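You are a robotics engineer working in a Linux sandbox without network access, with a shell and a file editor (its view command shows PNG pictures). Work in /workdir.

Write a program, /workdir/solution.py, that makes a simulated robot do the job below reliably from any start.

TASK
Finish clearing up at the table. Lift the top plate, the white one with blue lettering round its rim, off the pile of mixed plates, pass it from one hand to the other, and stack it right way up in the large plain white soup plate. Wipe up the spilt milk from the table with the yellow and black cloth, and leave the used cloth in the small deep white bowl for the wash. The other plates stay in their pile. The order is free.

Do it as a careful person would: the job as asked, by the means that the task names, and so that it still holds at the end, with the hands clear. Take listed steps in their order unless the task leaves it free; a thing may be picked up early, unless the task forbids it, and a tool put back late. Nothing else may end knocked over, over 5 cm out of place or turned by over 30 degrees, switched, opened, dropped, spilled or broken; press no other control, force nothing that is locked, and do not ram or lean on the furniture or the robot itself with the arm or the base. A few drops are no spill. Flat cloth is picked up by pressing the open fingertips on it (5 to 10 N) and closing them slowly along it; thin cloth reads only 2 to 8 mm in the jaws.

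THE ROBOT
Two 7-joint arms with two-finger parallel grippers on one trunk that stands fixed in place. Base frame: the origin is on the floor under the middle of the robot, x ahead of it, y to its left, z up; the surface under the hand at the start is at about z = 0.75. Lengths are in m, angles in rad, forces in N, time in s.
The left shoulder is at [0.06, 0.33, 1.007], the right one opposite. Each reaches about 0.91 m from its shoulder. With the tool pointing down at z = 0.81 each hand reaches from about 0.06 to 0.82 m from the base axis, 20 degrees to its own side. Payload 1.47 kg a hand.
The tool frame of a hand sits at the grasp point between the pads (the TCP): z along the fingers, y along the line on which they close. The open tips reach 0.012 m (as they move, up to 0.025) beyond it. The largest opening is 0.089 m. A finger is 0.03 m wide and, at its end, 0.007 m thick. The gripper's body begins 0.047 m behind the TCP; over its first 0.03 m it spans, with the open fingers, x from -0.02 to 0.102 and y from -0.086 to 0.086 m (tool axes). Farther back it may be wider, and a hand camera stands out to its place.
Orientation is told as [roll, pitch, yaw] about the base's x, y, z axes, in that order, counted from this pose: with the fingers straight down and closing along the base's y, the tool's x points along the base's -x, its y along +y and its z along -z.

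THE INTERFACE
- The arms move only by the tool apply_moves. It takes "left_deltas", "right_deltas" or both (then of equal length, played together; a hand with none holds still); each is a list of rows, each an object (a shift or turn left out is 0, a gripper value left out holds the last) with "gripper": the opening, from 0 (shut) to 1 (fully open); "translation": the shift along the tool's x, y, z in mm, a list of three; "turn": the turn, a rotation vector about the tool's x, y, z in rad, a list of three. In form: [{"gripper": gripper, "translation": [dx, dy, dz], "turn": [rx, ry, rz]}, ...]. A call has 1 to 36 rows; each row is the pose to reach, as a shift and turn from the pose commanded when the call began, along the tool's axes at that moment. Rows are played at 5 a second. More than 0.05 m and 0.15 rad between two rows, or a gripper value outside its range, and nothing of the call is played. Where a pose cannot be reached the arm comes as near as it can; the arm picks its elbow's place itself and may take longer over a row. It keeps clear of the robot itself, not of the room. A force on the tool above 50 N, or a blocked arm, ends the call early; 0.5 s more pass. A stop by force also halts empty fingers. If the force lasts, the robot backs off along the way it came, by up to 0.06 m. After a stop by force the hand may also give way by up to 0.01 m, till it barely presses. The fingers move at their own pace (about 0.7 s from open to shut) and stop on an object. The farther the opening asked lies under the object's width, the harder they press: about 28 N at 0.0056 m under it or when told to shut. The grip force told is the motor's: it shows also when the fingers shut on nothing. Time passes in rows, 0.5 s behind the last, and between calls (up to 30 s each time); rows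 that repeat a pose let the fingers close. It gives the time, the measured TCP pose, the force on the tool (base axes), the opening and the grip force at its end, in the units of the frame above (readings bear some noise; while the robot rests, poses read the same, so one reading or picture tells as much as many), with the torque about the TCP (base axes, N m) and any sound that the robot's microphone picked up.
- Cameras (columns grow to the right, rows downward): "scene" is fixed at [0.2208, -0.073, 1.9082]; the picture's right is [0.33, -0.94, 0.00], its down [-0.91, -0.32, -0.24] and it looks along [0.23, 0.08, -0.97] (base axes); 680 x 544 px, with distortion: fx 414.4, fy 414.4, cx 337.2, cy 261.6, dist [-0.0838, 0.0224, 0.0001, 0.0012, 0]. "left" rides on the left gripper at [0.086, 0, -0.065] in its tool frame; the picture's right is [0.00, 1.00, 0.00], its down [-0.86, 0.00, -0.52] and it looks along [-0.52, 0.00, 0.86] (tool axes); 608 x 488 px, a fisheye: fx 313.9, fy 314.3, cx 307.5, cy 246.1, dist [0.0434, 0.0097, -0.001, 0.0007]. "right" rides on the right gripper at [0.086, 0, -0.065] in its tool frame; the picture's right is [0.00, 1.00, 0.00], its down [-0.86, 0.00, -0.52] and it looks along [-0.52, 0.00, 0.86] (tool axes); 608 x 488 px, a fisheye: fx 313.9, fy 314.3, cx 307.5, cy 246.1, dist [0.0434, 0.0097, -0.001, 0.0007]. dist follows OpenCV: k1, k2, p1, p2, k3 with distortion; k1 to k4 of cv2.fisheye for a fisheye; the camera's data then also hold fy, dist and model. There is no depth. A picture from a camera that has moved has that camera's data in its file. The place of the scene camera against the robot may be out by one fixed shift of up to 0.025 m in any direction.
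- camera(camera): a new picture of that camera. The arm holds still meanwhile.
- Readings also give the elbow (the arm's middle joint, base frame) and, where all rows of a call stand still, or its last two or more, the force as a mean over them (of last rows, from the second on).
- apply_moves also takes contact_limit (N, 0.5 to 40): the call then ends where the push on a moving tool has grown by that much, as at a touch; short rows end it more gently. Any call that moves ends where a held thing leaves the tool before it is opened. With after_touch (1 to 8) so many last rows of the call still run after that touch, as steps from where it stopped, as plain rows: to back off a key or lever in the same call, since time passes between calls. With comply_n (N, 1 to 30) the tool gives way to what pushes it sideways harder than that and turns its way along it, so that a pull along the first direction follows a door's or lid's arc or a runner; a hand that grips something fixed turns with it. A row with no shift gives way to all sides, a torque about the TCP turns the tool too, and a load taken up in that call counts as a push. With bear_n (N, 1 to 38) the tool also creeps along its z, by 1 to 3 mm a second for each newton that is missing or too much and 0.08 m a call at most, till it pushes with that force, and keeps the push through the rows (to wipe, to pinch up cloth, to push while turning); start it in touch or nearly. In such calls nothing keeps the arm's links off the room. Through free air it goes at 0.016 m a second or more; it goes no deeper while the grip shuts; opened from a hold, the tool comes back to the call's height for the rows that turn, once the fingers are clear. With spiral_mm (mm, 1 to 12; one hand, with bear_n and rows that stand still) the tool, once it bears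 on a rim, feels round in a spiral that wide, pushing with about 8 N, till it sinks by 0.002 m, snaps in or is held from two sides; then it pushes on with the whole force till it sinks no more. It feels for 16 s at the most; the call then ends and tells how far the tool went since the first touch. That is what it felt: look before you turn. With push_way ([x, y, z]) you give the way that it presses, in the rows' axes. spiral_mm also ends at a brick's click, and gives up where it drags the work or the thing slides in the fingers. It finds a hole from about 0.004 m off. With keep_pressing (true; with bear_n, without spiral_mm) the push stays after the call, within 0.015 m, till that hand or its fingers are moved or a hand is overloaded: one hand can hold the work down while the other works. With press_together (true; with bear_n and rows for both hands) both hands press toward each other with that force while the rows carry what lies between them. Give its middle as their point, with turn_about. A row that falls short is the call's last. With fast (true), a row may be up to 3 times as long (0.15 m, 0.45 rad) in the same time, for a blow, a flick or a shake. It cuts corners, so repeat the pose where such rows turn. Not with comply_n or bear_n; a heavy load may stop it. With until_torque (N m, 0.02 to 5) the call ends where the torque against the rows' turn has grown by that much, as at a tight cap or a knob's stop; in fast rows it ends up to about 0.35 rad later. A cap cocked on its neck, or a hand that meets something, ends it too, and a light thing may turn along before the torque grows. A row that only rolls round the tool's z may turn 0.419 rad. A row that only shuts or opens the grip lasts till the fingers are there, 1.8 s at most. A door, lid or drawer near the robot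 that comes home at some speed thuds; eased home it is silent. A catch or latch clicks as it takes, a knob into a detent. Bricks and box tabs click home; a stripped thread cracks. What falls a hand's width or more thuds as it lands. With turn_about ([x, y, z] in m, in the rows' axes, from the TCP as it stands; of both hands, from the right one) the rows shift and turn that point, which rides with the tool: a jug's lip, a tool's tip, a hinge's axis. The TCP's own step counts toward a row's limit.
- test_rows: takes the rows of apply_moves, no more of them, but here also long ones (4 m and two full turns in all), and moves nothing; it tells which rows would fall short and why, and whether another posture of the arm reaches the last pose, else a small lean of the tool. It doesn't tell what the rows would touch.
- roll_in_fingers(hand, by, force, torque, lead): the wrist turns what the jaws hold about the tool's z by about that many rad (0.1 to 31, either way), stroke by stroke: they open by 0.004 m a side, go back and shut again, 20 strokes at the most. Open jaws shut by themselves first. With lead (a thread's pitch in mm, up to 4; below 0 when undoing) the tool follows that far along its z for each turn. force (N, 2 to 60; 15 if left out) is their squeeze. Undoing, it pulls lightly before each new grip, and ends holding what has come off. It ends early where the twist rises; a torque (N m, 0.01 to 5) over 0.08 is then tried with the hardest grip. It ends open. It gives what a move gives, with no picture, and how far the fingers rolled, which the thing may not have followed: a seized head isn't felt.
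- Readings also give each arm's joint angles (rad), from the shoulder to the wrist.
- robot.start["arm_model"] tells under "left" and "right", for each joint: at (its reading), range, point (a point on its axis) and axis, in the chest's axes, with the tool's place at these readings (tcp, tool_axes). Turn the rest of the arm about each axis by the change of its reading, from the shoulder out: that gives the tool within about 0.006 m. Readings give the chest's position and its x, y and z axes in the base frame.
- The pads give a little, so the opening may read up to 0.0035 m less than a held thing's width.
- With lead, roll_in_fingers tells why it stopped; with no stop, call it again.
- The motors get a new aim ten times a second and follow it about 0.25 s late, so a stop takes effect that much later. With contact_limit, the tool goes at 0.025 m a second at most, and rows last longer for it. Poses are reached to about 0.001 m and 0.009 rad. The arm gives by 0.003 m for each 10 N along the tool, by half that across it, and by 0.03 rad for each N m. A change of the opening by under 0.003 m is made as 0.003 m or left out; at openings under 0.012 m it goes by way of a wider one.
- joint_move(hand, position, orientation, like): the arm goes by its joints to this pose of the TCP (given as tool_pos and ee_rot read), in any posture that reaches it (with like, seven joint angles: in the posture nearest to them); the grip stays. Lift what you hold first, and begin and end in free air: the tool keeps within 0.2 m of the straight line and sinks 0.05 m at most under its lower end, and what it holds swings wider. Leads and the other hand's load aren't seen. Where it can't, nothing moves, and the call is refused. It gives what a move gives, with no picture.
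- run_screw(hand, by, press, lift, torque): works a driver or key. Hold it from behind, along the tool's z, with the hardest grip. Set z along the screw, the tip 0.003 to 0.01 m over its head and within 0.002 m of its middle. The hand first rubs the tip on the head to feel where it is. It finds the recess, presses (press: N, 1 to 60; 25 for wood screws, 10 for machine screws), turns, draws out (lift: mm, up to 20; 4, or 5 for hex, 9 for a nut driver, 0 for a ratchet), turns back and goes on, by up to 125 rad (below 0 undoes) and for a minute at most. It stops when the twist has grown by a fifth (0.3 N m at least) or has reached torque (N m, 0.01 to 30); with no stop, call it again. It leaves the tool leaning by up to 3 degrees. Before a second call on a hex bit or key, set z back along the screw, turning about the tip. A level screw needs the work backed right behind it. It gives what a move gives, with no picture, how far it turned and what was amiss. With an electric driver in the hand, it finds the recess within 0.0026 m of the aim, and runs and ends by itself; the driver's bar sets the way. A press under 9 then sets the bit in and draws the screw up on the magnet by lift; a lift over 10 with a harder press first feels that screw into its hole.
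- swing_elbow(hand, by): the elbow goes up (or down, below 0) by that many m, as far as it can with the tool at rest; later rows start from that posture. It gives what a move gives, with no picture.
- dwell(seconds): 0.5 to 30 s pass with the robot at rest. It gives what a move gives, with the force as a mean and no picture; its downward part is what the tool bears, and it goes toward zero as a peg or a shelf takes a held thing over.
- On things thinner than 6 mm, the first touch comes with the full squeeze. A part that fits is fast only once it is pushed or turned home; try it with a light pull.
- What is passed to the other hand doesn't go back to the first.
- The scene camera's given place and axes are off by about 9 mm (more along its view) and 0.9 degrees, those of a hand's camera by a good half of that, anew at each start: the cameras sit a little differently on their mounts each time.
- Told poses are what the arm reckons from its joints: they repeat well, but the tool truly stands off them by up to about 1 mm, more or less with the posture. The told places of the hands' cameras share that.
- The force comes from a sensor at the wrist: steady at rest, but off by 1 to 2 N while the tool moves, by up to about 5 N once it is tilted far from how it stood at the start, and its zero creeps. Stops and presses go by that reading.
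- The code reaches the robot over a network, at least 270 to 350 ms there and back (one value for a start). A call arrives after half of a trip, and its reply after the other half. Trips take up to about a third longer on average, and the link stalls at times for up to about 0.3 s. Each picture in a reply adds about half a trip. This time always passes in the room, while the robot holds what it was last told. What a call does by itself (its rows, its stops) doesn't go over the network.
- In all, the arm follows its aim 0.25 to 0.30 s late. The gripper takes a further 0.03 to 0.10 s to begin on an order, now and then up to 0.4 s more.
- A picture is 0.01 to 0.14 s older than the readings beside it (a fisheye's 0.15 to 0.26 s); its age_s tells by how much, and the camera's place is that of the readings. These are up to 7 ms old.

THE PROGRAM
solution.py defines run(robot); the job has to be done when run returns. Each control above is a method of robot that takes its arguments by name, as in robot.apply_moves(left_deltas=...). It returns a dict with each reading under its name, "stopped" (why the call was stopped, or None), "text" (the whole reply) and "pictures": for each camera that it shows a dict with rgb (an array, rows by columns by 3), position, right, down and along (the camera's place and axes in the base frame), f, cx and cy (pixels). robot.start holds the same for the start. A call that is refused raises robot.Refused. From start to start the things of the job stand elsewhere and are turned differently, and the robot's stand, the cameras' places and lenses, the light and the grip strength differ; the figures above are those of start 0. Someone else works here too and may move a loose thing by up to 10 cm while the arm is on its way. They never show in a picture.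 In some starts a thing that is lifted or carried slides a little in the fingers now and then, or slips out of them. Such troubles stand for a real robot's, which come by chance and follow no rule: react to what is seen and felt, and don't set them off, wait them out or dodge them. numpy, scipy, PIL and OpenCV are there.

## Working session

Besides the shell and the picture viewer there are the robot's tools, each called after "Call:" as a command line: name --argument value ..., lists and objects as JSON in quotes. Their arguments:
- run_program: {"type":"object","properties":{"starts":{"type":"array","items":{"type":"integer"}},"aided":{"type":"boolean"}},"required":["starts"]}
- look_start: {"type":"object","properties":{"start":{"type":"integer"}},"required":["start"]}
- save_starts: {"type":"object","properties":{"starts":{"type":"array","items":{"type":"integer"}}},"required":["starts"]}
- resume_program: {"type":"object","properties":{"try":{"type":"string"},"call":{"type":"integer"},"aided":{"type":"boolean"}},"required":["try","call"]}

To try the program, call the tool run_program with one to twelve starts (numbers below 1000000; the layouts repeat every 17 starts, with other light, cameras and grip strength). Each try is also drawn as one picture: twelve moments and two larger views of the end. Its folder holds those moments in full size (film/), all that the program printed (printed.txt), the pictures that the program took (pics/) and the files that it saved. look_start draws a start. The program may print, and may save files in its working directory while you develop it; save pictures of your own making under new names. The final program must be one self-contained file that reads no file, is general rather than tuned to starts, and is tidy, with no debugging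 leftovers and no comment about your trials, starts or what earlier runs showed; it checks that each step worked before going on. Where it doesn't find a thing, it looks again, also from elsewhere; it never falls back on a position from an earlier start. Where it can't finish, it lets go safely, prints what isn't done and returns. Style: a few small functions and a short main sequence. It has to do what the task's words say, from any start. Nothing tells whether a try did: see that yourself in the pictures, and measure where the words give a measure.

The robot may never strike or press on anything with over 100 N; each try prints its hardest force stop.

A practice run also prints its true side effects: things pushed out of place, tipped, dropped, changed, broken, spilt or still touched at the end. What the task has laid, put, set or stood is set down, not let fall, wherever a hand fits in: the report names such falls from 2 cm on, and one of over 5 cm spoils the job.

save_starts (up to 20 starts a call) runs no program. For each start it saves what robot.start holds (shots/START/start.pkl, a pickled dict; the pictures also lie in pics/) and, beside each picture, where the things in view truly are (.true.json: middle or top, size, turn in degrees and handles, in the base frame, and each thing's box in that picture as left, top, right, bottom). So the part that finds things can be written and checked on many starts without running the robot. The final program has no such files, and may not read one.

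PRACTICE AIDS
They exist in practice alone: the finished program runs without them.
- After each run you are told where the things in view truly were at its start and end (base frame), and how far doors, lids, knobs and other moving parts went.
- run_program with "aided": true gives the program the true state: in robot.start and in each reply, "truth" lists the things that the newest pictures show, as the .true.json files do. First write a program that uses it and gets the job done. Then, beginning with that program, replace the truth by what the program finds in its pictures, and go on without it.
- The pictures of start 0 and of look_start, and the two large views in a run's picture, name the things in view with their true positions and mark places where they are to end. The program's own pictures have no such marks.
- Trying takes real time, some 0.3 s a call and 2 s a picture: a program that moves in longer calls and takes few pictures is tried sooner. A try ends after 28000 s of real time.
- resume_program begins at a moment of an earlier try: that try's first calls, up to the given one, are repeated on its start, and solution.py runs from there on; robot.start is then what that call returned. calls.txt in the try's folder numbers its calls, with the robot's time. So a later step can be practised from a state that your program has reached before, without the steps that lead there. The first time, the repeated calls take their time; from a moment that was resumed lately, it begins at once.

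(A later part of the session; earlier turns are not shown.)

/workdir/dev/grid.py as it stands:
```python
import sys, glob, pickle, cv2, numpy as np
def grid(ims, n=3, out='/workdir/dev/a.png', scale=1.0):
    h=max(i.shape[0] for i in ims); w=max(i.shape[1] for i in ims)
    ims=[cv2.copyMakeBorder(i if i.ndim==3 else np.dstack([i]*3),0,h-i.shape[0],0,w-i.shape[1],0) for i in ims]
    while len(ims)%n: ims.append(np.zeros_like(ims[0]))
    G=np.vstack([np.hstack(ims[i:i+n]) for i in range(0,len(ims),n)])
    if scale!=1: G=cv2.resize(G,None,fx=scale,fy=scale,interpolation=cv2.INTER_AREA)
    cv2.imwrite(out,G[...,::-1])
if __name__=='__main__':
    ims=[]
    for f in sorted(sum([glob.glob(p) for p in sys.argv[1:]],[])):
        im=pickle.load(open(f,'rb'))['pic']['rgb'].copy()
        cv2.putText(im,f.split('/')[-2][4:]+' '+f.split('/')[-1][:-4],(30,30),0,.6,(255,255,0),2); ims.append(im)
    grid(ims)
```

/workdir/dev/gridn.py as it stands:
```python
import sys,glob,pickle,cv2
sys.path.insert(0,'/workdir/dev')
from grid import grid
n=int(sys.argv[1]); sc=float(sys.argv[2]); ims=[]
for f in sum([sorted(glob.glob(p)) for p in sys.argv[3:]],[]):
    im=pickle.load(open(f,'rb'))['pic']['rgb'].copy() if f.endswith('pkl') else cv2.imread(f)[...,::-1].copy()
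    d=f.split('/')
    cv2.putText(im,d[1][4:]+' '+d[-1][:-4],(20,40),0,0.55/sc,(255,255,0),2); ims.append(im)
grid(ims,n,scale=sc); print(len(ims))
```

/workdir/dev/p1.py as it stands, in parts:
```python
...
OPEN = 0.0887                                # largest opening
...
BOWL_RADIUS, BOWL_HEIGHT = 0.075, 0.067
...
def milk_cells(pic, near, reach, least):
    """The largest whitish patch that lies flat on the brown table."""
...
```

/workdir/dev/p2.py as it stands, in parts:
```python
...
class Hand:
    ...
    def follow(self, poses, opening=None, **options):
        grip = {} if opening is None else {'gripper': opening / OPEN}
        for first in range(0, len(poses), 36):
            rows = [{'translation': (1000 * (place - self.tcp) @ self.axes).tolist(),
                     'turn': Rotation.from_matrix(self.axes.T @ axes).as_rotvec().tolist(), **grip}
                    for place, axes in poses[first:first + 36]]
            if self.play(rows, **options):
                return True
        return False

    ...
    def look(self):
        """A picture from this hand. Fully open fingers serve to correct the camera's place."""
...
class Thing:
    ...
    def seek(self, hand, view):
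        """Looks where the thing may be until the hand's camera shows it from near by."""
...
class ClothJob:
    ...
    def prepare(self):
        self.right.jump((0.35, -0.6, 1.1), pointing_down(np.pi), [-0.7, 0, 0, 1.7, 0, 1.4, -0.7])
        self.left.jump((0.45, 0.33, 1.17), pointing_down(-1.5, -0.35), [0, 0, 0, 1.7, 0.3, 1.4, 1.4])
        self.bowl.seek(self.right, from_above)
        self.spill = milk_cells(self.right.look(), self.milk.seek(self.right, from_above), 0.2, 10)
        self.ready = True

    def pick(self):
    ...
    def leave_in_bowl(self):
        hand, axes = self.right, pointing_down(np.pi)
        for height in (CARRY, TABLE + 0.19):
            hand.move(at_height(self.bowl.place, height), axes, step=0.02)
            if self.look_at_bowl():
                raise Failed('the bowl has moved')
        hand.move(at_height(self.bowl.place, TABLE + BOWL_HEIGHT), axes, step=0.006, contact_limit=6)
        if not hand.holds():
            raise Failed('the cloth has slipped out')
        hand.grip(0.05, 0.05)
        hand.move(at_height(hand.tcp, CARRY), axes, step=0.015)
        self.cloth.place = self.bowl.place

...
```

Call:
run_program --starts '[0,5]' --aided true

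```text
start 0: the program ran to its end; ended at 103 s after 46 calls; force stops 0; side effects: none; picture: runs/013_start0/film.png
truly, at the start (base frame, m): lettered plate middle [0.832, 0.437, 0.821], turned -90.0 degrees; large soup plate middle [0.84, 0.01, 0.769], turned 160.0 degrees; microfibre cloth middle [0.665, -0.087, 0.768], its own corners [[0.556, -0.054, 0.755], [0.665, -0.09, 0.753], [0.713, -0.127, 0.753], [0.667, -0.09, 0.791]], 31% lying open; cereal bowl middle [0.331, -0.302, 0.784], turned -108.0 degrees; hanging loop middle [0.704, -0.155, 0.753]
truly, at the end (base frame, m): lettered plate middle [0.837, 0.006, 0.776], turned -113.0 degrees; large soup plate middle [0.84, 0.01, 0.769], turned 160.0 degrees; microfibre cloth middle [0.665, -0.087, 0.768], its own corners [[0.556, -0.054, 0.755], [0.665, -0.09, 0.753], [0.713, -0.127, 0.753], [0.667, -0.09, 0.791]], 31% lying open; cereal bowl middle [0.331, -0.302, 0.784], turned -108.0 degrees; hanging loop middle [0.704, -0.155, 0.753]; room door middle [1.068, 0.046, 1.002], turned to 0.0 degrees (shut 0.0, open 85.0); flowered plate middle [0.834, 0.436, 0.813], turned -79.0 degrees; ribbed plate middle [0.833, 0.437, 0.806], turned -115.0 degrees; ribbed plate middle [0.832, 0.438, 0.8], turned -50.0 degrees; door handle middle [1.068, 0.331, 1.03], turned to -0.0 degrees (shut 0.0, open 40.0); plastic plate middle [0.831, 0.439, 0.794], turned -90.0 degrees; glazed plate middle [0.831, 0.438, 0.784], turned -15.0 degrees; glazed plate middle [0.831, 0.438, 0.775], turned -70.0 degrees; small soup plate middle [0.832, 0.437, 0.766], turned -90.0 degrees
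truly, parts that move: room door turns from 0 (shut) to 85 (open) degrees: 0 at the start, 0 to 0 on the way, 0 at the end; door handle turns from 0 (shut) to 40 (open) degrees: -0 at the start, -0 to -0 on the way, -0 at the end
All done.

start 5: the program ran to its end; ended at 107 s after 46 calls; force stops 0; side effects: none; picture: runs/013_start5/film.png
truly, at the start (base frame, m): lettered plate middle [0.832, 0.237, 0.821], turned -90.0 degrees; large soup plate middle [0.84, -0.19, 0.769], turned 160.0 degrees; microfibre cloth middle [0.665, -0.287, 0.768], its own corners [[0.556, -0.254, 0.755], [0.665, -0.29, 0.753], [0.713, -0.327, 0.753], [0.667, -0.29, 0.791]], 31% lying open; cereal bowl middle [0.374, -0.306, 0.784], turned -44.0 degrees
truly, at the end (base frame, m): lettered plate middle [0.84, -0.194, 0.776], turned -111.0 degrees; large soup plate middle [0.84, -0.19, 0.769], turned 160.0 degrees; microfibre cloth middle [0.665, -0.287, 0.768], its own corners [[0.556, -0.254, 0.755], [0.665, -0.29, 0.753], [0.713, -0.327, 0.753], [0.667, -0.29, 0.791]], 31% lying open; cereal bowl middle [0.374, -0.306, 0.784], turned -44.0 degrees; hanging loop middle [0.704, -0.355, 0.753]; room door middle [1.068, -0.154, 1.002], turned to 0.0 degrees (shut 0.0, open 85.0); door handle middle [1.068, 0.131, 1.03], turned to -0.0 degrees (shut 0.0, open 40.0); flowered plate middle [0.834, 0.235, 0.813], turned -78.0 degrees; ribbed plate middle [0.833, 0.236, 0.806], turned -115.0 degrees; ribbed plate middle [0.832, 0.237, 0.8], turned -50.0 degrees; plastic plate middle [0.832, 0.238, 0.794], turned -90.0 degrees; glazed plate middle [0.831, 0.238, 0.784], turned -15.0 degrees; glazed plate middle [0.831, 0.238, 0.775], turned -70.0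 degrees; small soup plate middle [0.832, 0.237, 0.766], turned -90.0 degrees
truly, parts that move: room door turns from 0 (shut) to 85 (open) degrees: 0 at the start, 0 to 0 on the way, 0 at the end; door handle turns from 0 (shut) to 40 (open) degrees: -0 at the start, -0 to -0 on the way, -0 at the end
All done.
```

```bash
cd /workdir && cut -c1-230 runs/013_start0/trace.txt | sed 's/micro\[[^]]*\]t[A-Za-z0-9.]*//'
```

```text
1 2.3 clear_hands<_run_code l p=[0.4195, 0.4198, 1.1202] F=[-0.4, 0.2, 0.0] w=0.0887 g=0.0   lette[0.832, 0.437, 0.821]t0 
2 5.2 clear_hands<_run_code r p=[0.4202, -0.42, 1.1201] F=[0.1, 0.1, -0.2] w=0.0887 g=0.2   lette[0.832, 0.437, 0.821]t0 
3 picture scene _run_code<_run_module_as_main
      find_plate -> [0.7923, 0.4409, 0.8667, 0.0153, 0.018]
      find_soup_plate -> [0.8106, 0.0229, 0.7873]
4 7.3 clear_hands<prepare l p=[0.4195, 0.4201, 1.1203] F=[-0.4, 0.2, 0.0] w=0.0887 g=0.1   lette[0.832, 0.437, 0.821]t0 
5 8.3 clear_hands<prepare r p=[0.4194, -0.4201, 1.1199] F=[0.1, 0.1, -0.2] w=0.0887 g=0.0   lette[0.832, 0.437, 0.821]t0 
6 12.7 jump<prepare r p=[0.5499, -0.2999, 1.0798] F=[0.3, -1.6, -1.1] w=0.0887 g=0.1   lette[0.832, 0.437, 0.821]t0 
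7 16.7 jump<prepare l p=[0.5499, 0.2999, 1.0801] F=[-0.3, 0.2, 0.0] w=0.0887 g=0.1   lette[0.832, 0.437, 0.821]t0  flowe[0.831, 0.436, 0.813]t0
8 19.1 from_side<seek l p=[0.5991, 0.4905, 1.0608] F=[-0.7, -0.2, 0.1] w=0.0887 g=0.0   lette[0.832, 0.437, 0.821]t0  flowe[0.831, 0.436, 0.813]t0
9 picture left seek<prepare
      camera_fix -> [-5.015 -6.692  3.975] q1.00
      find_plate -> [0.8306, 0.4388, 0.8396, 0.0124, 0.0054]
10 22.3 from_side<seek r p=[0.6772, -0.1253, 1.0598] F=[0.3, -1.4, -0.6] w=0.0887 g=0.0   lette[0.832, 0.437, 0.821]t0  flowe[0.831, 0.436, 0.813]t0
11 picture right seek<prepare
      camera_fix -> [-1.726  0.195 15.079] q0.99
      find_soup_plate -> [0.8389, 0.0107, 0.7881]
12 24.3 from_side<seek l p=[0.6372, 0.4901, 1.0598] F=[-0.4, -0.1, 0.1] w=0.0887 g=0.0   lette[0.832, 0.437, 0.821]t0  flowe[0.831, 0.436, 0.813]t0
13 picture left seek<lift
      find_plate -> [0.8317, 0.4384, 0.8392, 0.0096, 0.0033]
14 26.7 hook_plate<lift l p=[0.677, 0.48, 0.9469] F=[-0.6, 0.3, 0.1] w=0.0195 g=0.0   lette[0.832, 0.437, 0.821]t0  flowe[0.831, 0.436, 0.813]t0
15 picture left hook_plate<lift
      find_plate -> [0.8328, 0.4384, 0.8382, 0.0107, -0.0043]
16 29.0 hook_plate<lift l p=[0.6895, 0.4766, 0.8546] F=[0.0, 0.1, 0.0] w=0.0195 g=0.0   lette[0.832, 0.437, 0.821]t0  flowe[0.831, 0.436, 0.813]t0
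17 30.8 hook_plate<lift l p=[0.7109, 0.4703, 0.8497] F=[-0.6, 0.1, 0.1] w=0.0195 g=0.1   lette[0.832, 0.437, 0.821]t0  flowe[0.831, 0.436, 0.813]t0
18 34.9 hook_plate<lift l p=[0.7231, 0.467, 0.849] F=[-0.3, 0.2, 0.1] w=0.0195 g=0.1 STOP stopped in row 16 (left hand): the force on the tool changed by as muc  lette[0.835, 0.437, 0.821]t0  flowe[
19 37.7 hook_plate<lift l p=[0.7275, 0.4669, 0.8764] F=[-1.0, 0.3, -1.4] w=0.0201 g=0.7   lette[0.837, 0.437, 0.831]t9  flowe[0.835, 0.436, 0.816]t3
20 42.0 hook_plate<lift l p=[0.7503, 0.4606, 0.8713] F=[-1.8, 0.5, -1.0] w=0.0201 g=0.9   lette[0.845, 0.434, 0.835]t9  flowe[0.834, 0.436, 0.814]t1
21 43.4 grip<hook_plate l p=[0.7514, 0.4596, 0.8712] F=[-0.3, 0.2, 0.1] w=0.004 g=26.4   lette[0.851, 0.432, 0.853]t1  flowe[0.834, 0.436, 0.813]t0
22 45.2 lift l p=[0.7503, 0.4601, 0.9006] F=[-0.2, 0.0, -2.8] w=0.004 g=26.1   lette[0.85, 0.432, 0.883]t1  flowe[0.834, 0.436, 0.813]t0
23 47.3 hand_over r p=[0.5427, -0.0073, 1.0495] F=[0.0, -1.9, -0.9] w=0.0887 g=0.1   lette[0.85, 0.432, 0.883]t0  flowe[0.834, 0.436, 0.813]t0
24 52.3 carry<hand_over l p=[0.5773, 0.2015, 0.9004] F=[-0.4, 0.1, -2.7] w=0.004 g=26.3   lette[0.639, 0.118, 0.883]t0  flowe[0.834, 0.436, 0.813]t0
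25 picture right hand_over<_run_code
      find_held_plate -> [0.6384, 0.1199, 0.9007, 0.0176, 0.0023]
26 54.2 pinch_plate<hand_over r p=[0.5483, 0.0014, 0.9744] F=[0.0, -1.5, -1.8] w=0.0335 g=0.0   lette[0.639, 0.119, 0.883]t0  flowe[0.834, 0.436, 0.813]t0
27 55.9 pinch_plate<hand_over r p=[0.5474, -0.0004, 0.9136] F=[-0.2, -1.8, -1.6] w=0.0335 g=0.2   lette[0.639, 0.119, 0.883]t0  flowe[0.834, 0.436, 0.813]t0
28 58.9 pinch_plate<hand_over r p=[0.5758, 0.0388, 0.8989] F=[-0.1, -1.8, -1.8] w=0.0335 g=0.1   lette[0.639, 0.119, 0.883]t0  flowe[0.834, 0.436, 0.813]t0
29 61.2 grip<pinch_plate r p=[0.5758, 0.0386, 0.8984] F=[-0.3, -1.5, -1.5] w=0.004 g=26.7   lette[0.639, 0.119, 0.883]t1  flowe[0.834, 0.436, 0.813]t0
30 62.6 grip<hand_over l p=[0.5775, 0.2016, 0.9002] F=[-0.3, 0.1, 0.0] w=0.0347 g=0.0   lette[0.639, 0.118, 0.882]t0  flowe[0.834, 0.436, 0.813]t0
31 65.0 hand_over l p=[0.5371, 0.2548, 0.9222] F=[-0.2, 0.0, 0.1] w=0.0347 g=0.2   lette[0.639, 0.118, 0.882]t0  flowe[0.834, 0.436, 0.813]t0
32 68.1 withdraw<hand_over l p=[0.5082, 0.2927, 0.9376] F=[-0.2, -0.1, 0.1] w=0.0347 g=0.0   lette[0.639, 0.118, 0.882]t0  flowe[0.834, 0.436, 0.813]t0
33 69.7 withdraw<hand_over l p=[0.5087, 0.2928, 1.0506] F=[-0.3, 0.2, 0.2] w=0.0347 g=0.0   lette[0.639, 0.118, 0.882]t0  flowe[0.834, 0.436, 0.813]t0
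34 72.4 from_side<hover l p=[0.6894, 0.1143, 1.0602] F=[-0.5, 0.3, 0.2] w=0.0887 g=0.1   lette[0.639, 0.118, 0.882]t0  flowe[0.834, 0.436, 0.813]t0
35 77.6 carry<hover r p=[0.7932, -0.1125, 0.9009] F=[-0.3, -1.4, -4.5] w=0.004 g=26.3   lette[0.831, -0.018, 0.884]t0  flowe[0.834, 0.436, 0.813]t0
36 picture right hover<stack
      find_soup_plate -> [0.8391, 0.0105, 0.788]
37 picture left stack<_run_code
      find_held_plate -> [0.8314, -0.0187, 0.9009, -0.0067, 0.0008]
38 80.4 stack r p=[0.8005, -0.0841, 0.9004] F=[-0.3, -1.2, -4.5] w=0.004 g=26.3   lette[0.838, 0.01, 0.885]t0 
39 84.4 stack r p=[0.8012, -0.0836, 0.8216] F=[-0.3, -1.6, -4.7] w=0.004 g=26.1   lette[0.839, 0.011, 0.806]t0 
40 89.5 set_down<stack r p=[0.8018, -0.0832, 0.801] F=[0.6, -0.8, -1.7] w=0.004 g=25.9 STOP stopped in row 21 (right hand): the force on the tool changed by as mu  lette[0.839, 0.011, 0.785]t0 
41 90.9 set_down<stack r p=[0.8014, -0.0821, 0.8056] F=[1.4, 0.5, -0.5] w=0.0136 g=0.1   lette[0.839, 0.011, 0.779]t4 
42 96.0 set_down<stack r p=[0.7855, -0.126, 0.8198] F=[-0.2, -1.5, -1.9] w=0.0139 g=0.1   lette[0.837, 0.006, 0.776]t0 
43 99.0 withdraw<set_down r p=[0.7689, -0.17, 0.8346] F=[0.0, -1.3, -1.7] w=0.0139 g=0.0   lette[0.837, 0.006, 0.776]t0 
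44 101.4 withdraw<set_down r p=[0.7682, -0.17, 1.05] F=[0.1, -1.5, -1.9] w=0.0139 g=0.0   lette[0.837, 0.006, 0.776]t0 
45 102.7 from_side<is_stacked l p=[0.6983, 0.1529, 1.0599] F=[-0.4, 0.1, -0.2] w=0.0887 g=0.0   lette[0.837, 0.006, 0.776]t0 
46 picture left is_stacked<_run_code
      find_soup_plate -> [0.8398, 0.0117, 0.7877]
      lettering_middle -> [0.8368, 0.0087, 0.7907]
```

View /workdir/runs/013_start0/film.png

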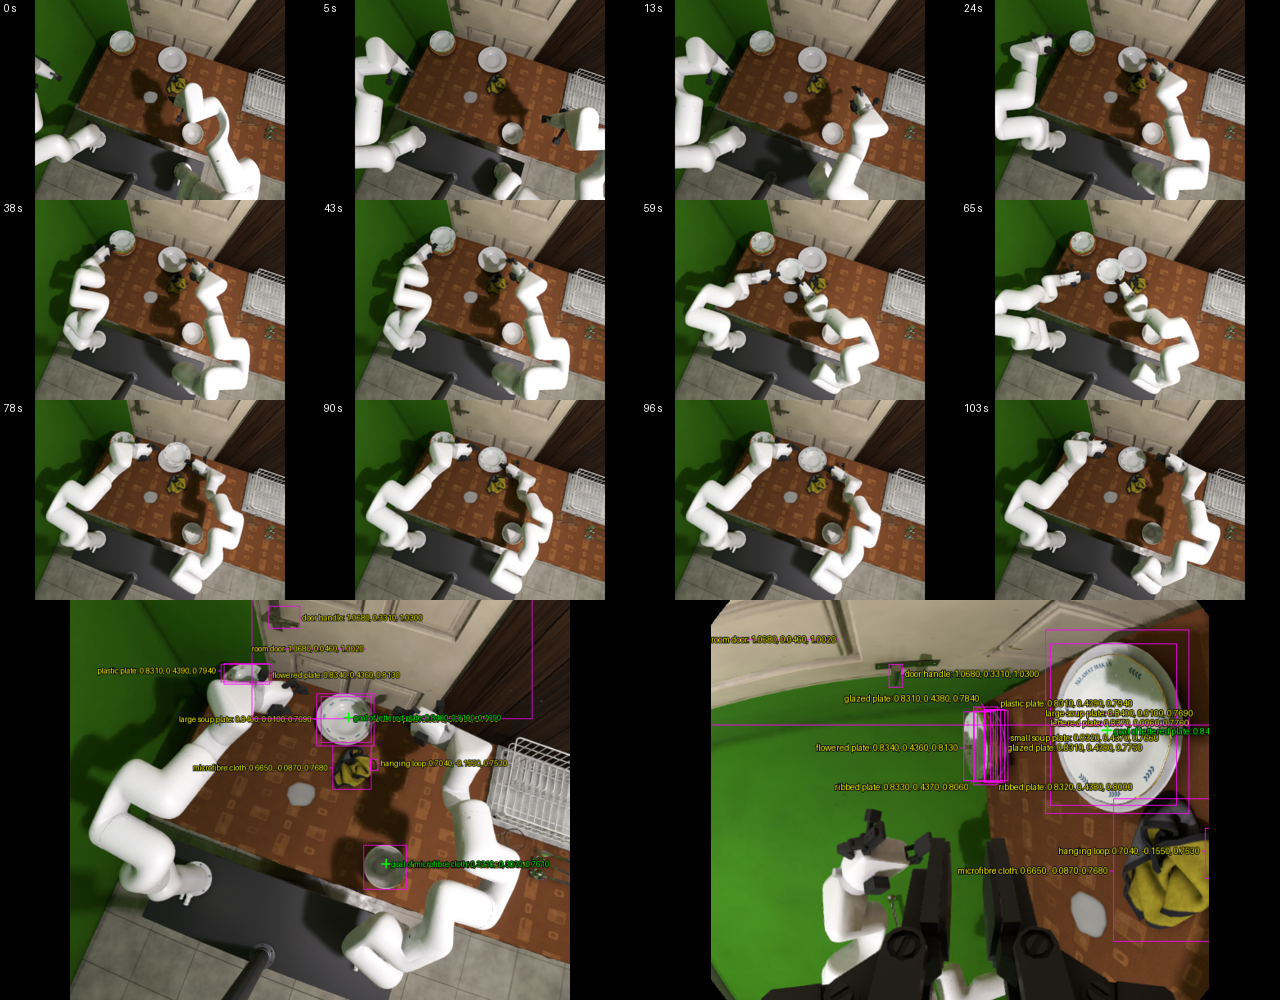

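```bash
cd /workdir && cat dev/p1.py dev/p2.py dev/dbg.py > solution.py
```

```text
(no output)
```

Call:
run_program --starts '[20,23,27,29]' --aided true

```text
start 20: the program crashed; ended at 3 s after 2 calls; force stops 0; side effects: none; picture: runs/014_start20/film.png
truly, at the start (base frame, m): lettered plate middle [0.832, 0.437, 0.821], turned -90.0 degrees; large soup plate middle [0.84, 0.01, 0.769], turned 160.0 degrees; microfibre cloth middle [0.665, -0.087, 0.768], its own corners [[0.556, -0.054, 0.755], [0.665, -0.09, 0.753], [0.713, -0.127, 0.753], [0.667, -0.09, 0.791]], 31% lying open; cereal bowl middle [0.377, -0.32, 0.784], turned -32.0 degrees; hanging loop middle [0.704, -0.155, 0.753]
truly, at the end (base frame, m): lettered plate middle [0.832, 0.437, 0.821], turned -90.0 degrees; large soup plate middle [0.84, 0.01, 0.769], turned 160.0 degrees; microfibre cloth middle [0.665, -0.087, 0.768], its own corners [[0.556, -0.054, 0.755], [0.665, -0.09, 0.753], [0.713, -0.127, 0.753], [0.667, -0.09, 0.791]], 31% lying open; cereal bowl middle [0.377, -0.32, 0.784], turned -32.0 degrees; hanging loop middle [0.704, -0.155, 0.753]
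Traceback (most recent call last):
  File "solution.py", line 368, in call
    reply = getattr(self.robot, control)(**arguments)
Refused: 1.0022547914317925 is not a number from 0 to 1

During handling of the above exception, another exception occurred:

Traceback (most recent call last):
  File "solution.py", line 761, in run
    clear_hands(*hands)
    ~~~~~~~~~~~^^^^^^^^
  File "solution.py", line 735, in clear_hands
    withdraw(hand)
    ~~~~~~~~^^^^^^
  File "solution.py", line 427, in withdraw
    hand.move(hand.tcp - 0.05 * hand.axes[:, 2], opening=max(hand.width, 0.014), step=0.005)
    ~~~~~~~~~^^^^^^^^^^^^^^^^^^^^^^^^^^^^^^^^^^^^^^^^^^^^^^^^^^^^^^^^^^^^^^^^^^^^^^^^^^^^^^^
  File "solution.py", line 392, in move
    touched = self.follow(line((self.tcp, self.axes), goal, step), opening, **options)
  File "solution.py", line 385, in follow
    if self.play(rows, **options):
       ~~~~~~~~~^^^^^^^^^^^^^^^^^
  File "solution.py", line 377, in play
    return self.call('apply_moves', **{self.side + '_deltas': rows}, **options)
           ~~~~~~~~~^^^^^^^^^^^^^^^^^^^^^^^^^^^^^^^^^^^^^^^^^^^^^^^^^^^^^^^^^^^
  File "solution.py", line 781, in _dbg_call
    return _call(self, control, **kw)
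  File "solution.py", line 370, in call
    raise Failed(f'a move of the {self.side} hand was refused: {why}')
<run_path>.Failed: a move of the right hand was refused: 1.0022547914317925 is not a number from 0 to 1

start 23: the program crashed; ended at 93 s after 37 calls; force stops 0; side effects: none; picture: runs/014_start23/film.png
truly, at the start (base frame, m): lettered plate middle [0.832, 0.337, 0.821], turned -90.0 degrees; large soup plate middle [0.84, -0.09, 0.769], turned 160.0 degrees; microfibre cloth middle [0.665, -0.187, 0.768], its own corners [[0.556, -0.154, 0.755], [0.665, -0.19, 0.753], [0.713, -0.227, 0.753], [0.667, -0.19, 0.791]], 31% lying open; cereal bowl middle [0.428, -0.218, 0.784], turned -15.0 degrees; hanging loop middle [0.704, -0.255, 0.753]
truly, at the end (base frame, m): lettered plate middle [0.832, 0.337, 0.821], turned -90.0 degrees; large soup plate middle [0.84, -0.09, 0.769], turned 160.0 degrees; microfibre cloth middle [0.431, -0.212, 0.795], its own corners [[0.364, -0.173, 0.843], [0.429, -0.208, 0.783], [0.456, -0.27, 0.79], [0.424, -0.182, 0.82]], 19% lying open; cereal bowl middle [0.428, -0.218, 0.784], turned -15.0 degrees; hanging loop middle [0.456, -0.249, 0.773]
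truly, parts that move: room door turns from 0 (shut) to 85 (open) degrees: 0 at the start, 0 to 0 on the way, 0 at the end
Traceback (most recent call last):
numpy._core._exceptions._UFuncOutputCastingError: Cannot cast ufunc 'multiply' output from dtype('float64') to dtype('bool') with casting rule 'same_kind'

During handling of the above exception, another exception occurred:

Traceback (most recent call last):
  File "solution.py", line 763, in run
    undone = work(ClothJob(*hands, survey), hands) + work(PlateJob(*hands, survey), hands)
             ~~~~^^^^^^^^^^^^^^^^^^^^^^^^^^^^^^^^^
  File "solution.py", line 745, in work
    job.attempt()
    ~~~~~~~~~~~^^
  File "solution.py", line 563, in attempt
    self.check()
    ~~~~~~~~~~^^
  File "solution.py", line 547, in check
    self.to_do = [] if bowl is not None and cloth_is_in(pic, bowl) else ['leaving the cloth in the bowl']
                                            ~~~~~~~~~~~^^^^^^^^^^^
  File "solution.py", line 805, in g
    else: o = np.round(x, 4).tolist() if x is not None else None
              ~~~~~~~~^^^^^^
numpy._core._exceptions._UFuncOutputCastingError: Cannot cast ufunc 'multiply' output from dtype('float64') to dtype('bool') with casting rule 'same_kind'

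start 27: the program crashed; ended at 0 s after 1 calls; force stops 0; side effects: none; picture: runs/014_start27/film.png
truly, at the start (base frame, m): lettered plate middle [0.832, 0.437, 0.821], turned -90.0 degrees; large soup plate middle [0.84, 0.01, 0.769], turned 160.0 degrees; microfibre cloth middle [0.665, -0.087, 0.768], its own corners [[0.556, -0.054, 0.755], [0.665, -0.09, 0.753], [0.713, -0.127, 0.753], [0.667, -0.09, 0.791]], 31% lying open; cereal bowl middle [0.364, -0.315, 0.784], turned 86.0 degrees; hanging loop middle [0.704, -0.155, 0.753]
truly, at the end (base frame, m): lettered plate middle [0.832, 0.437, 0.821], turned -90.0 degrees; large soup plate middle [0.84, 0.01, 0.769], turned 160.0 degrees; microfibre cloth middle [0.665, -0.087, 0.768], its own corners [[0.556, -0.054, 0.755], [0.665, -0.09, 0.753], [0.713, -0.127, 0.753], [0.667, -0.09, 0.791]], 31% lying open; cereal bowl middle [0.364, -0.315, 0.784], turned 86.0 degrees; hanging loop middle [0.704, -0.155, 0.753]
Traceback (most recent call last):
  File "solution.py", line 368, in call
    reply = getattr(self.robot, control)(**arguments)
Refused: 1.0011273957158964 is not a number from 0 to 1

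During handling of the above exception, another exception occurred:

Traceback (most recent call last):
  File "solution.py", line 761, in run
    clear_hands(*hands)
    ~~~~~~~~~~~^^^^^^^^
  File "solution.py", line 735, in clear_hands
    withdraw(hand)
    ~~~~~~~~^^^^^^
  File "solution.py", line 427, in withdraw
    hand.move(hand.tcp - 0.05 * hand.axes[:, 2], opening=max(hand.width, 0.014), step=0.005)
    ~~~~~~~~~^^^^^^^^^^^^^^^^^^^^^^^^^^^^^^^^^^^^^^^^^^^^^^^^^^^^^^^^^^^^^^^^^^^^^^^^^^^^^^^
  File "solution.py", line 392, in move
    touched = self.follow(line((self.tcp, self.axes), goal, step), opening, **options)
  File "solution.py", line 385, in follow
    if self.play(rows, **options):
       ~~~~~~~~~^^^^^^^^^^^^^^^^^
  File "solution.py", line 377, in play
    return self.call('apply_moves', **{self.side + '_deltas': rows}, **options)
           ~~~~~~~~~^^^^^^^^^^^^^^^^^^^^^^^^^^^^^^^^^^^^^^^^^^^^^^^^^^^^^^^^^^^
  File "solution.py", line 781, in _dbg_call
    return _call(self, control, **kw)
  File "solution.py", line 370, in call
    raise Failed(f'a move of the {self.side} hand was refused: {why}')
<run_path>.Failed: a move of the left hand was refused: 1.0011273957158964 is not a number from 0 to 1

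start 29: the program crashed; ended at 85 s after 35 calls; force stops 0; side effects: none; picture: runs/014_start29/film.png
truly, at the start (base frame, m): lettered plate middle [0.832, 0.237, 0.821], turned -90.0 degrees; large soup plate middle [0.84, -0.19, 0.769], turned 160.0 degrees; microfibre cloth middle [0.665, -0.287, 0.768], its own corners [[0.556, -0.254, 0.755], [0.665, -0.29, 0.753], [0.713, -0.327, 0.753], [0.667, -0.29, 0.791]], 31% lying open; cereal bowl middle [0.322, -0.329, 0.784], turned -54.0 degrees; hanging loop middle [0.704, -0.355, 0.753]
truly, at the end (base frame, m): lettered plate middle [0.832, 0.237, 0.821], turned -90.0 degrees; large soup plate middle [0.84, -0.19, 0.769], turned 160.0 degrees; microfibre cloth middle [0.317, -0.326, 0.795], its own corners [[0.248, -0.312, 0.831], [0.3, -0.327, 0.786], [0.354, -0.379, 0.792], [0.307, -0.314, 0.83]], 19% lying open; cereal bowl middle [0.322, -0.329, 0.784], turned -54.0 degrees; hanging loop middle [0.356, -0.359, 0.777]
truly, parts that move: room door turns from 0 (shut) to 85 (open) degrees: 0 at the start, 0 to 0 on the way, 0 at the end
Traceback (most recent call last):
numpy._core._exceptions._UFuncOutputCastingError: Cannot cast ufunc 'multiply' output from dtype('float64') to dtype('bool') with casting rule 'same_kind'

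During handling of the above exception, another exception occurred:

Traceback (most recent call last):
  File "solution.py", line 763, in run
    undone = work(ClothJob(*hands, survey), hands) + work(PlateJob(*hands, survey), hands)
             ~~~~^^^^^^^^^^^^^^^^^^^^^^^^^^^^^^^^^
  File "solution.py", line 745, in work
    job.attempt()
    ~~~~~~~~~~~^^
  File "solution.py", line 563, in attempt
    self.check()
    ~~~~~~~~~~^^
  File "solution.py", line 547, in check
    self.to_do = [] if bowl is not None and cloth_is_in(pic, bowl) else ['leaving the cloth in the bowl']
                                            ~~~~~~~~~~~^^^^^^^^^^^
  File "solution.py", line 805, in g
    else: o = np.round(x, 4).tolist() if x is not None else None
              ~~~~~~~~^^^^^^
numpy._core._exceptions._UFuncOutputCastingError: Cannot cast ufunc 'multiply' output from dtype('float64') to dtype('bool') with casting rule 'same_kind'
```

```bash
cd /workdir && cut -c1-250 runs/014_start23/trace.txt | sed -E 's/(lette|flowe)\[[^]]*\]t[A-Za-z0-9.]*//g; s/STOP stopped in row/STOP/; s/\(right hand\): the force on the tool changed by[a-z ]*//' ; ls runs/014_start23/*.pkl | wc -l; python dev/gridn.py 5 0.62 'runs/014_start23/c*.pkl' 'runs/014_start29/c0[23]*.pkl'
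```

```text
1 2.5 clear_hands<_run_code l p=[0.4192, 0.42, 1.1201] F=[0.1, 0.2, -0.8] w=0.0887 g=0.2    micro[0.665, -0.187, 0.768]tNone
2 5.7 withdraw<clear_hands r p=[0.4322, -0.1637, 1.0464] F=[-0.1, 0.0, -0.2] w=0.0887 g=0.0    micro[0.665, -0.187, 0.768]tNone
3 6.7 withdraw<clear_hands r p=[0.4326, -0.1637, 1.0503] F=[-0.2, 0.0, 0.0] w=0.0887 g=0.1    micro[0.665, -0.187, 0.768]tNone
4 9.4 clear_hands<_run_code r p=[0.4197, -0.4202, 1.12] F=[-0.2, 0.5, -0.1] w=0.0887 g=0.1    micro[0.665, -0.187, 0.768]tNone
5 picture scene _run_code<_run_module_as_main
      milk_cells -> 1903 cells at [ 0.51  -0.038  0.75 ]
      find_bowl -> [0.4422, -0.2257, 0.8171]
      find_cloth -> [0.6839, -0.2024, 0.775]
6 13.6 jump<prepare r p=[0.3501, -0.6001, 1.0999] F=[-0.2, 0.2, 0.1] w=0.0887 g=0.0    micro[0.665, -0.187, 0.768]tNone
7 16.2 jump<prepare l p=[0.4502, 0.3297, 1.1697] F=[0.0, 0.4, -0.5] w=0.0887 g=0.1    micro[0.665, -0.187, 0.768]tNone
8 19.9 from_above<seek r p=[0.4422, -0.2257, 0.9799] F=[-0.3, -0.7, -0.3] w=0.0887 g=0.0    micro[0.665, -0.187, 0.768]tNone
9 picture right seek<prepare
      camera_fix -> [-0.958 -5.154  6.24 ] q0.86
      find_bowl -> [0.4295, -0.216, 0.818]
10 picture right prepare<_run_code
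      camera_fix -> [-0.869 -5.023  6.298] q0.80
11 23.8 from_above<seek r p=[0.5099, -0.0395, 0.9817] F=[0.2, -0.5, -0.4] w=0.0887 g=0.1    micro[0.665, -0.187, 0.768]tNone
12 picture right seek<prepare
      camera_fix -> [ 0.219 -5.321  5.367] q0.89
      milk_cells -> 2016 cells at [ 0.494 -0.027  0.75 ]
      milk_cells -> 2135 cells at [ 0.494 -0.026  0.75 ]
13 27.1 from_above<seek r p=[0.684, -0.2003, 0.9806] F=[-0.8, 0.6, 0.3] w=0.0887 g=0.1    micro[0.665, -0.187, 0.768]tNone
14 picture right seek<pick
      camera_fix -> [-1.215 -5.322  5.675] q1.00
      find_cloth -> [0.664, -0.1841, 0.775]
15 29.5 pick r p=[0.6643, -0.1846, 0.8989] F=[-0.2, -0.1, -0.3] w=0.0887 g=0.1    micro[0.665, -0.187, 0.768]tNone
16 picture right pick<_run_code
      find_cloth -> [0.6599, -0.1847, 0.775]
17 31.6 pick r p=[0.6641, -0.1847, 0.8206] F=[0.1, 0.2, 0.1] w=0.0887 g=0.0    micro[0.665, -0.187, 0.768]tNone
18 35.4 pick r p=[0.6651, -0.1845, 0.7751] F=[0.0, -0.1, 2.0] w=0.0887 g=0.0 STOP 14 [0.665, -0.187, 0.764]tNone
19 41.4 grip<pick r p=[0.6651, -0.1862, 0.785] F=[-0.5, -1.6, 6.7] w=0.0187 g=22.0    micro[0.667, -0.186, 0.767]tNone
20 45.1 pick r p=[0.6634, -0.1847, 0.9872] F=[-0.2, 0.2, -0.7] w=0.0185 g=21.8    micro[0.664, -0.186, 0.962]tNone
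21 picture left look_at_bowl<wipe
      camera_fix -> [-6.084 -0.551  5.858] q0.76
      find_bowl -> [0.4283, -0.2118, 0.8175]
22 49.2 wipe r p=[0.4938, -0.0277, 0.9891] F=[0.2, -0.5, -0.2] w=0.0185 g=21.4    micro[0.495, -0.029, 0.964]tNone
23 52.9 wipe r p=[0.4936, -0.0259, 0.8296] F=[-0.1, -0.2, -0.4] w=0.0185 g=21.2    micro[0.495, -0.027, 0.804]tNone
24 56.4 wipe r p=[0.4944, -0.0255, 0.7898] F=[0.4, 0.6, 1.4] w=0.0185 g=20.4 STOP 13 [0.496, -0.027, 0.77]tNone
25 62.8 wipe r p=[0.4817, -0.0729, 0.784] F=[-4.7, 1.7, 8.7] w=0.0185 g=20.8    micro[0.483, -0.067, 0.767]tNone
26 69.4 wipe r p=[0.4863, -0.0246, 0.784] F=[0.4, 3.9, 5.7] w=0.0185 g=20.6    micro[0.49, -0.022, 0.767]tNone
27 73.3 wipe r p=[0.4856, -0.0267, 0.9862] F=[0.3, -0.3, -0.5] w=0.0185 g=21.0    micro[0.488, -0.028, 0.96]tNone
28 picture left _run_code<_run_module_as_main
      camera_fix -> [-6.024 -0.515  5.909] q0.86
      milk_cells -> None
29 76.9 leave_in_bowl r p=[0.4292, -0.2159, 0.9903] F=[-0.1, 0.2, -0.5] w=0.0185 g=21.0    micro[0.431, -0.217, 0.964]tNone
30 picture left look_at_bowl<leave_in_bowl
      camera_fix -> [-5.924 -0.541  5.869] q0.86
      find_bowl -> [0.4281, -0.2131, 0.8175]
31 79.3 leave_in_bowl r p=[0.43, -0.2154, 0.9393] F=[-0.2, 0.0, -0.5] w=0.0185 g=20.7    micro[0.432, -0.216, 0.913]tNone
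32 picture left look_at_bowl<leave_in_bowl
      camera_fix -> [-6.014 -0.438  5.647] q0.80
      find_bowl -> [0.4282, -0.2139, 0.8175]
33 85.9 leave_in_bowl r p=[0.4292, -0.2163, 0.8173] F=[0.0, -0.2, -0.3] w=0.0185 g=20.4    micro[0.431, -0.217, 0.801]tNone
34 87.5 grip<leave_in_bowl r p=[0.4291, -0.2165, 0.8172] F=[0.0, 0.0, 0.2] w=0.0505 g=0.1    micro[0.431, -0.216, 0.797]tNone
35 90.8 leave_in_bowl r p=[0.4298, -0.2169, 0.99] F=[-0.1, 0.1, -0.1] w=0.0505 g=0.1    micro[0.431, -0.212, 0.795]tNone
36 92.3 from_above<check r p=[0.4295, -0.2161, 0.9801] F=[-0.3, -0.7, -0.1] w=0.0887 g=0.0    micro[0.431, -0.212, 0.795]tNone
37 picture right check<_run_code
      find_bowl -> [0.4296, -0.2161, 0.818]
11
15
```

View /workdir/dev/a.png

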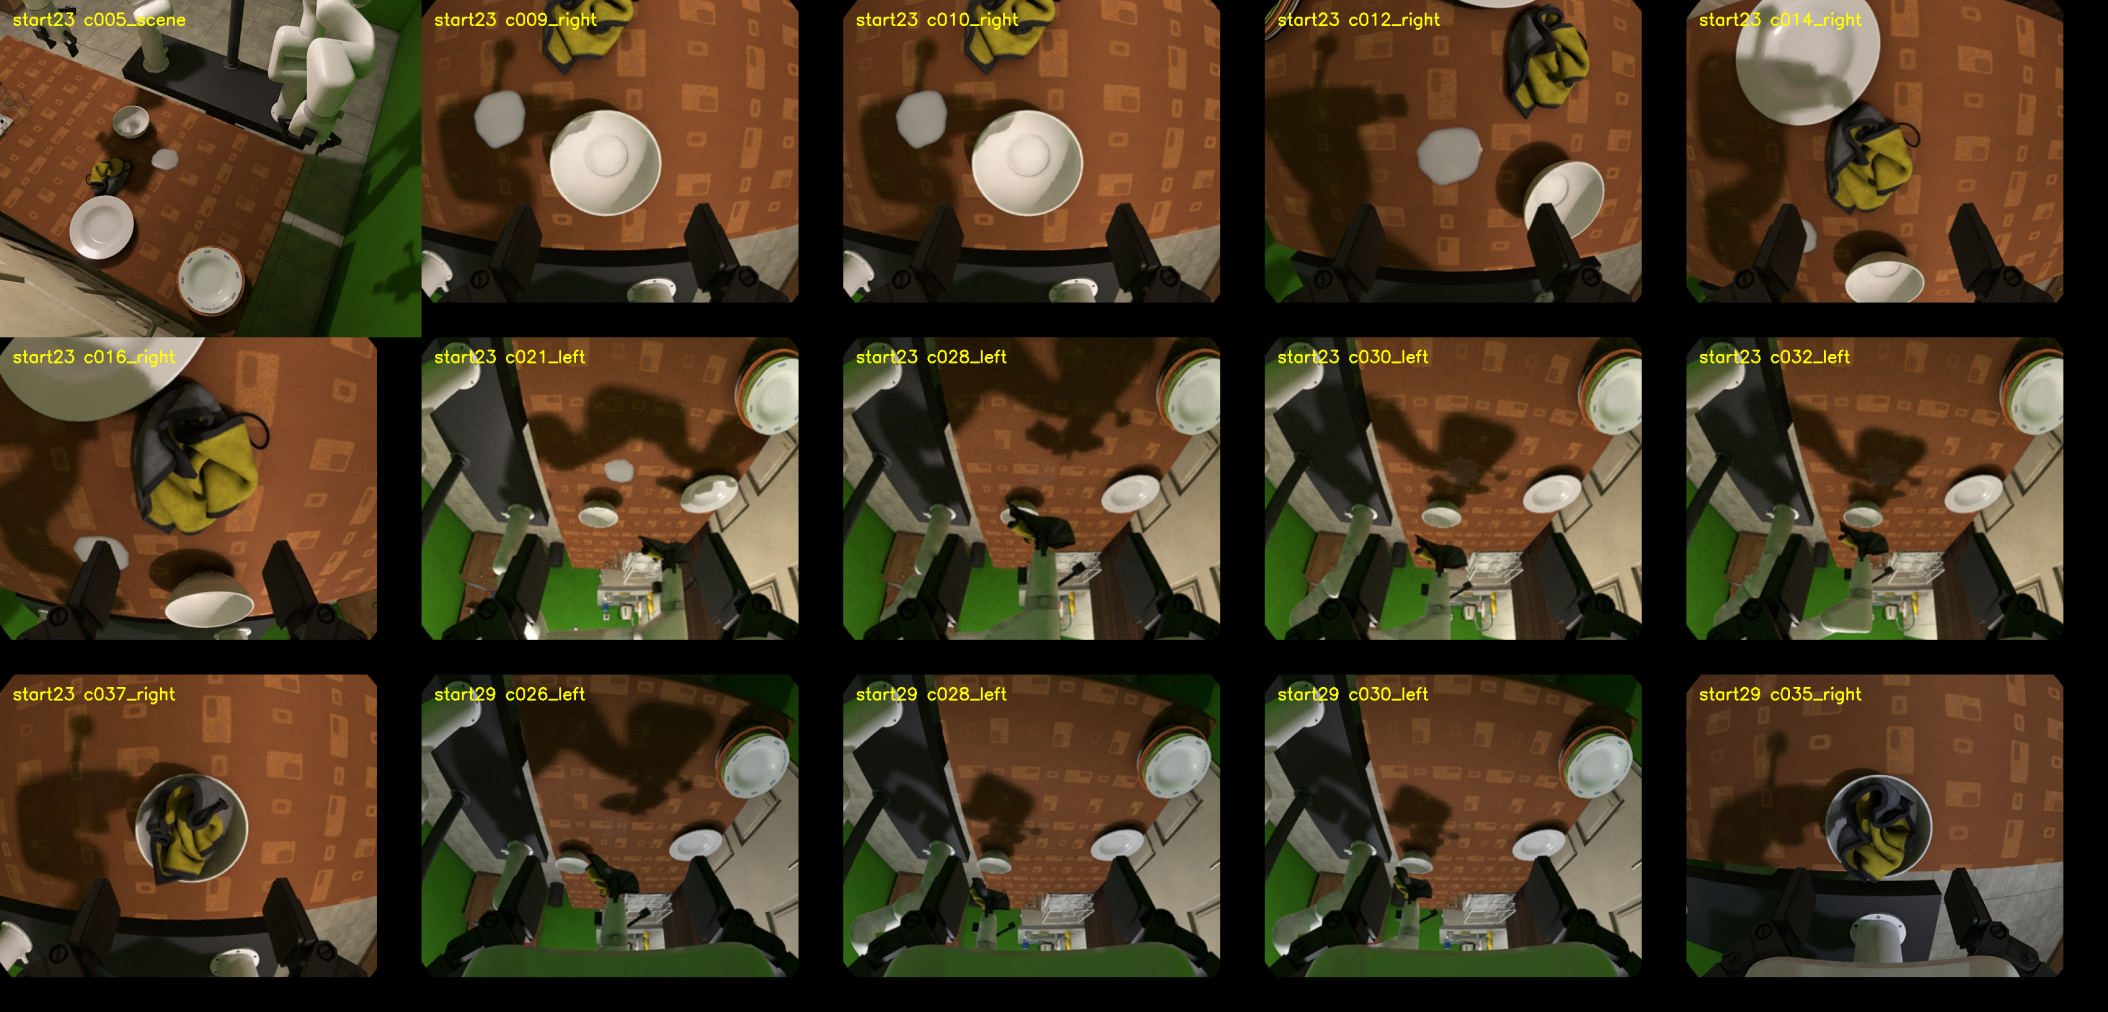

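```bash
cd /workdir && python - <<'EOF'
s=open('/workdir/dev/p2.py').read()
s=s.replace("{'gripper': opening / OPEN}","{'gripper': min(opening / OPEN, 1.0)}")
s=s.replace("""        self.spill = milk_cells(self.right.look(), self.milk.seek(self.right, from_above), 0.2, 10)
""","""        self.milk.seek(self.right, from_above)
        self.spill = milk_cells(self.right.look(), self.milk.place, 0.2, 25)
""")
s=s.replace("TABLE + BOWL_HEIGHT), axes, step=0.006, contact_limit=6)","TABLE + 0.048), axes, step=0.006, contact_limit=4)")
open('/workdir/dev/p2.py','w').write(s)
s=open('/workdir/dev/dbg.py').read()
s=s.replace("np.round(x, 4).tolist()","np.round(np.array(x, float), 4).tolist()")
open('/workdir/dev/dbg.py','w').write(s)
EOF
cat > dev/tr.sh <<'EOF'
#!/bin/bash
# usage: tr.sh RUNDIRGLOB [sed range]
sed -E 's/STOP stopped in row/STOP/; s/\((right|left) hand\): the force on the tool changed by[a-z ]*/touch/; s/<_run_(code|module_as_main)//; s/tNone//; s/, /,/g; s/  +/ /g' /workdir/runs/$1*/trace.txt | { if [ -n "$3" ]; then sed -E "s/($3)\[[^]]*\](t[0-9.]*)?//g"; else cat; fi; } | sed -n "${2:-1,\$}p"
EOF
chmod +x dev/tr.sh; cat dev/p1.py dev/p2.py dev/dbg.py > solution.py
```

```text
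(no output)
```

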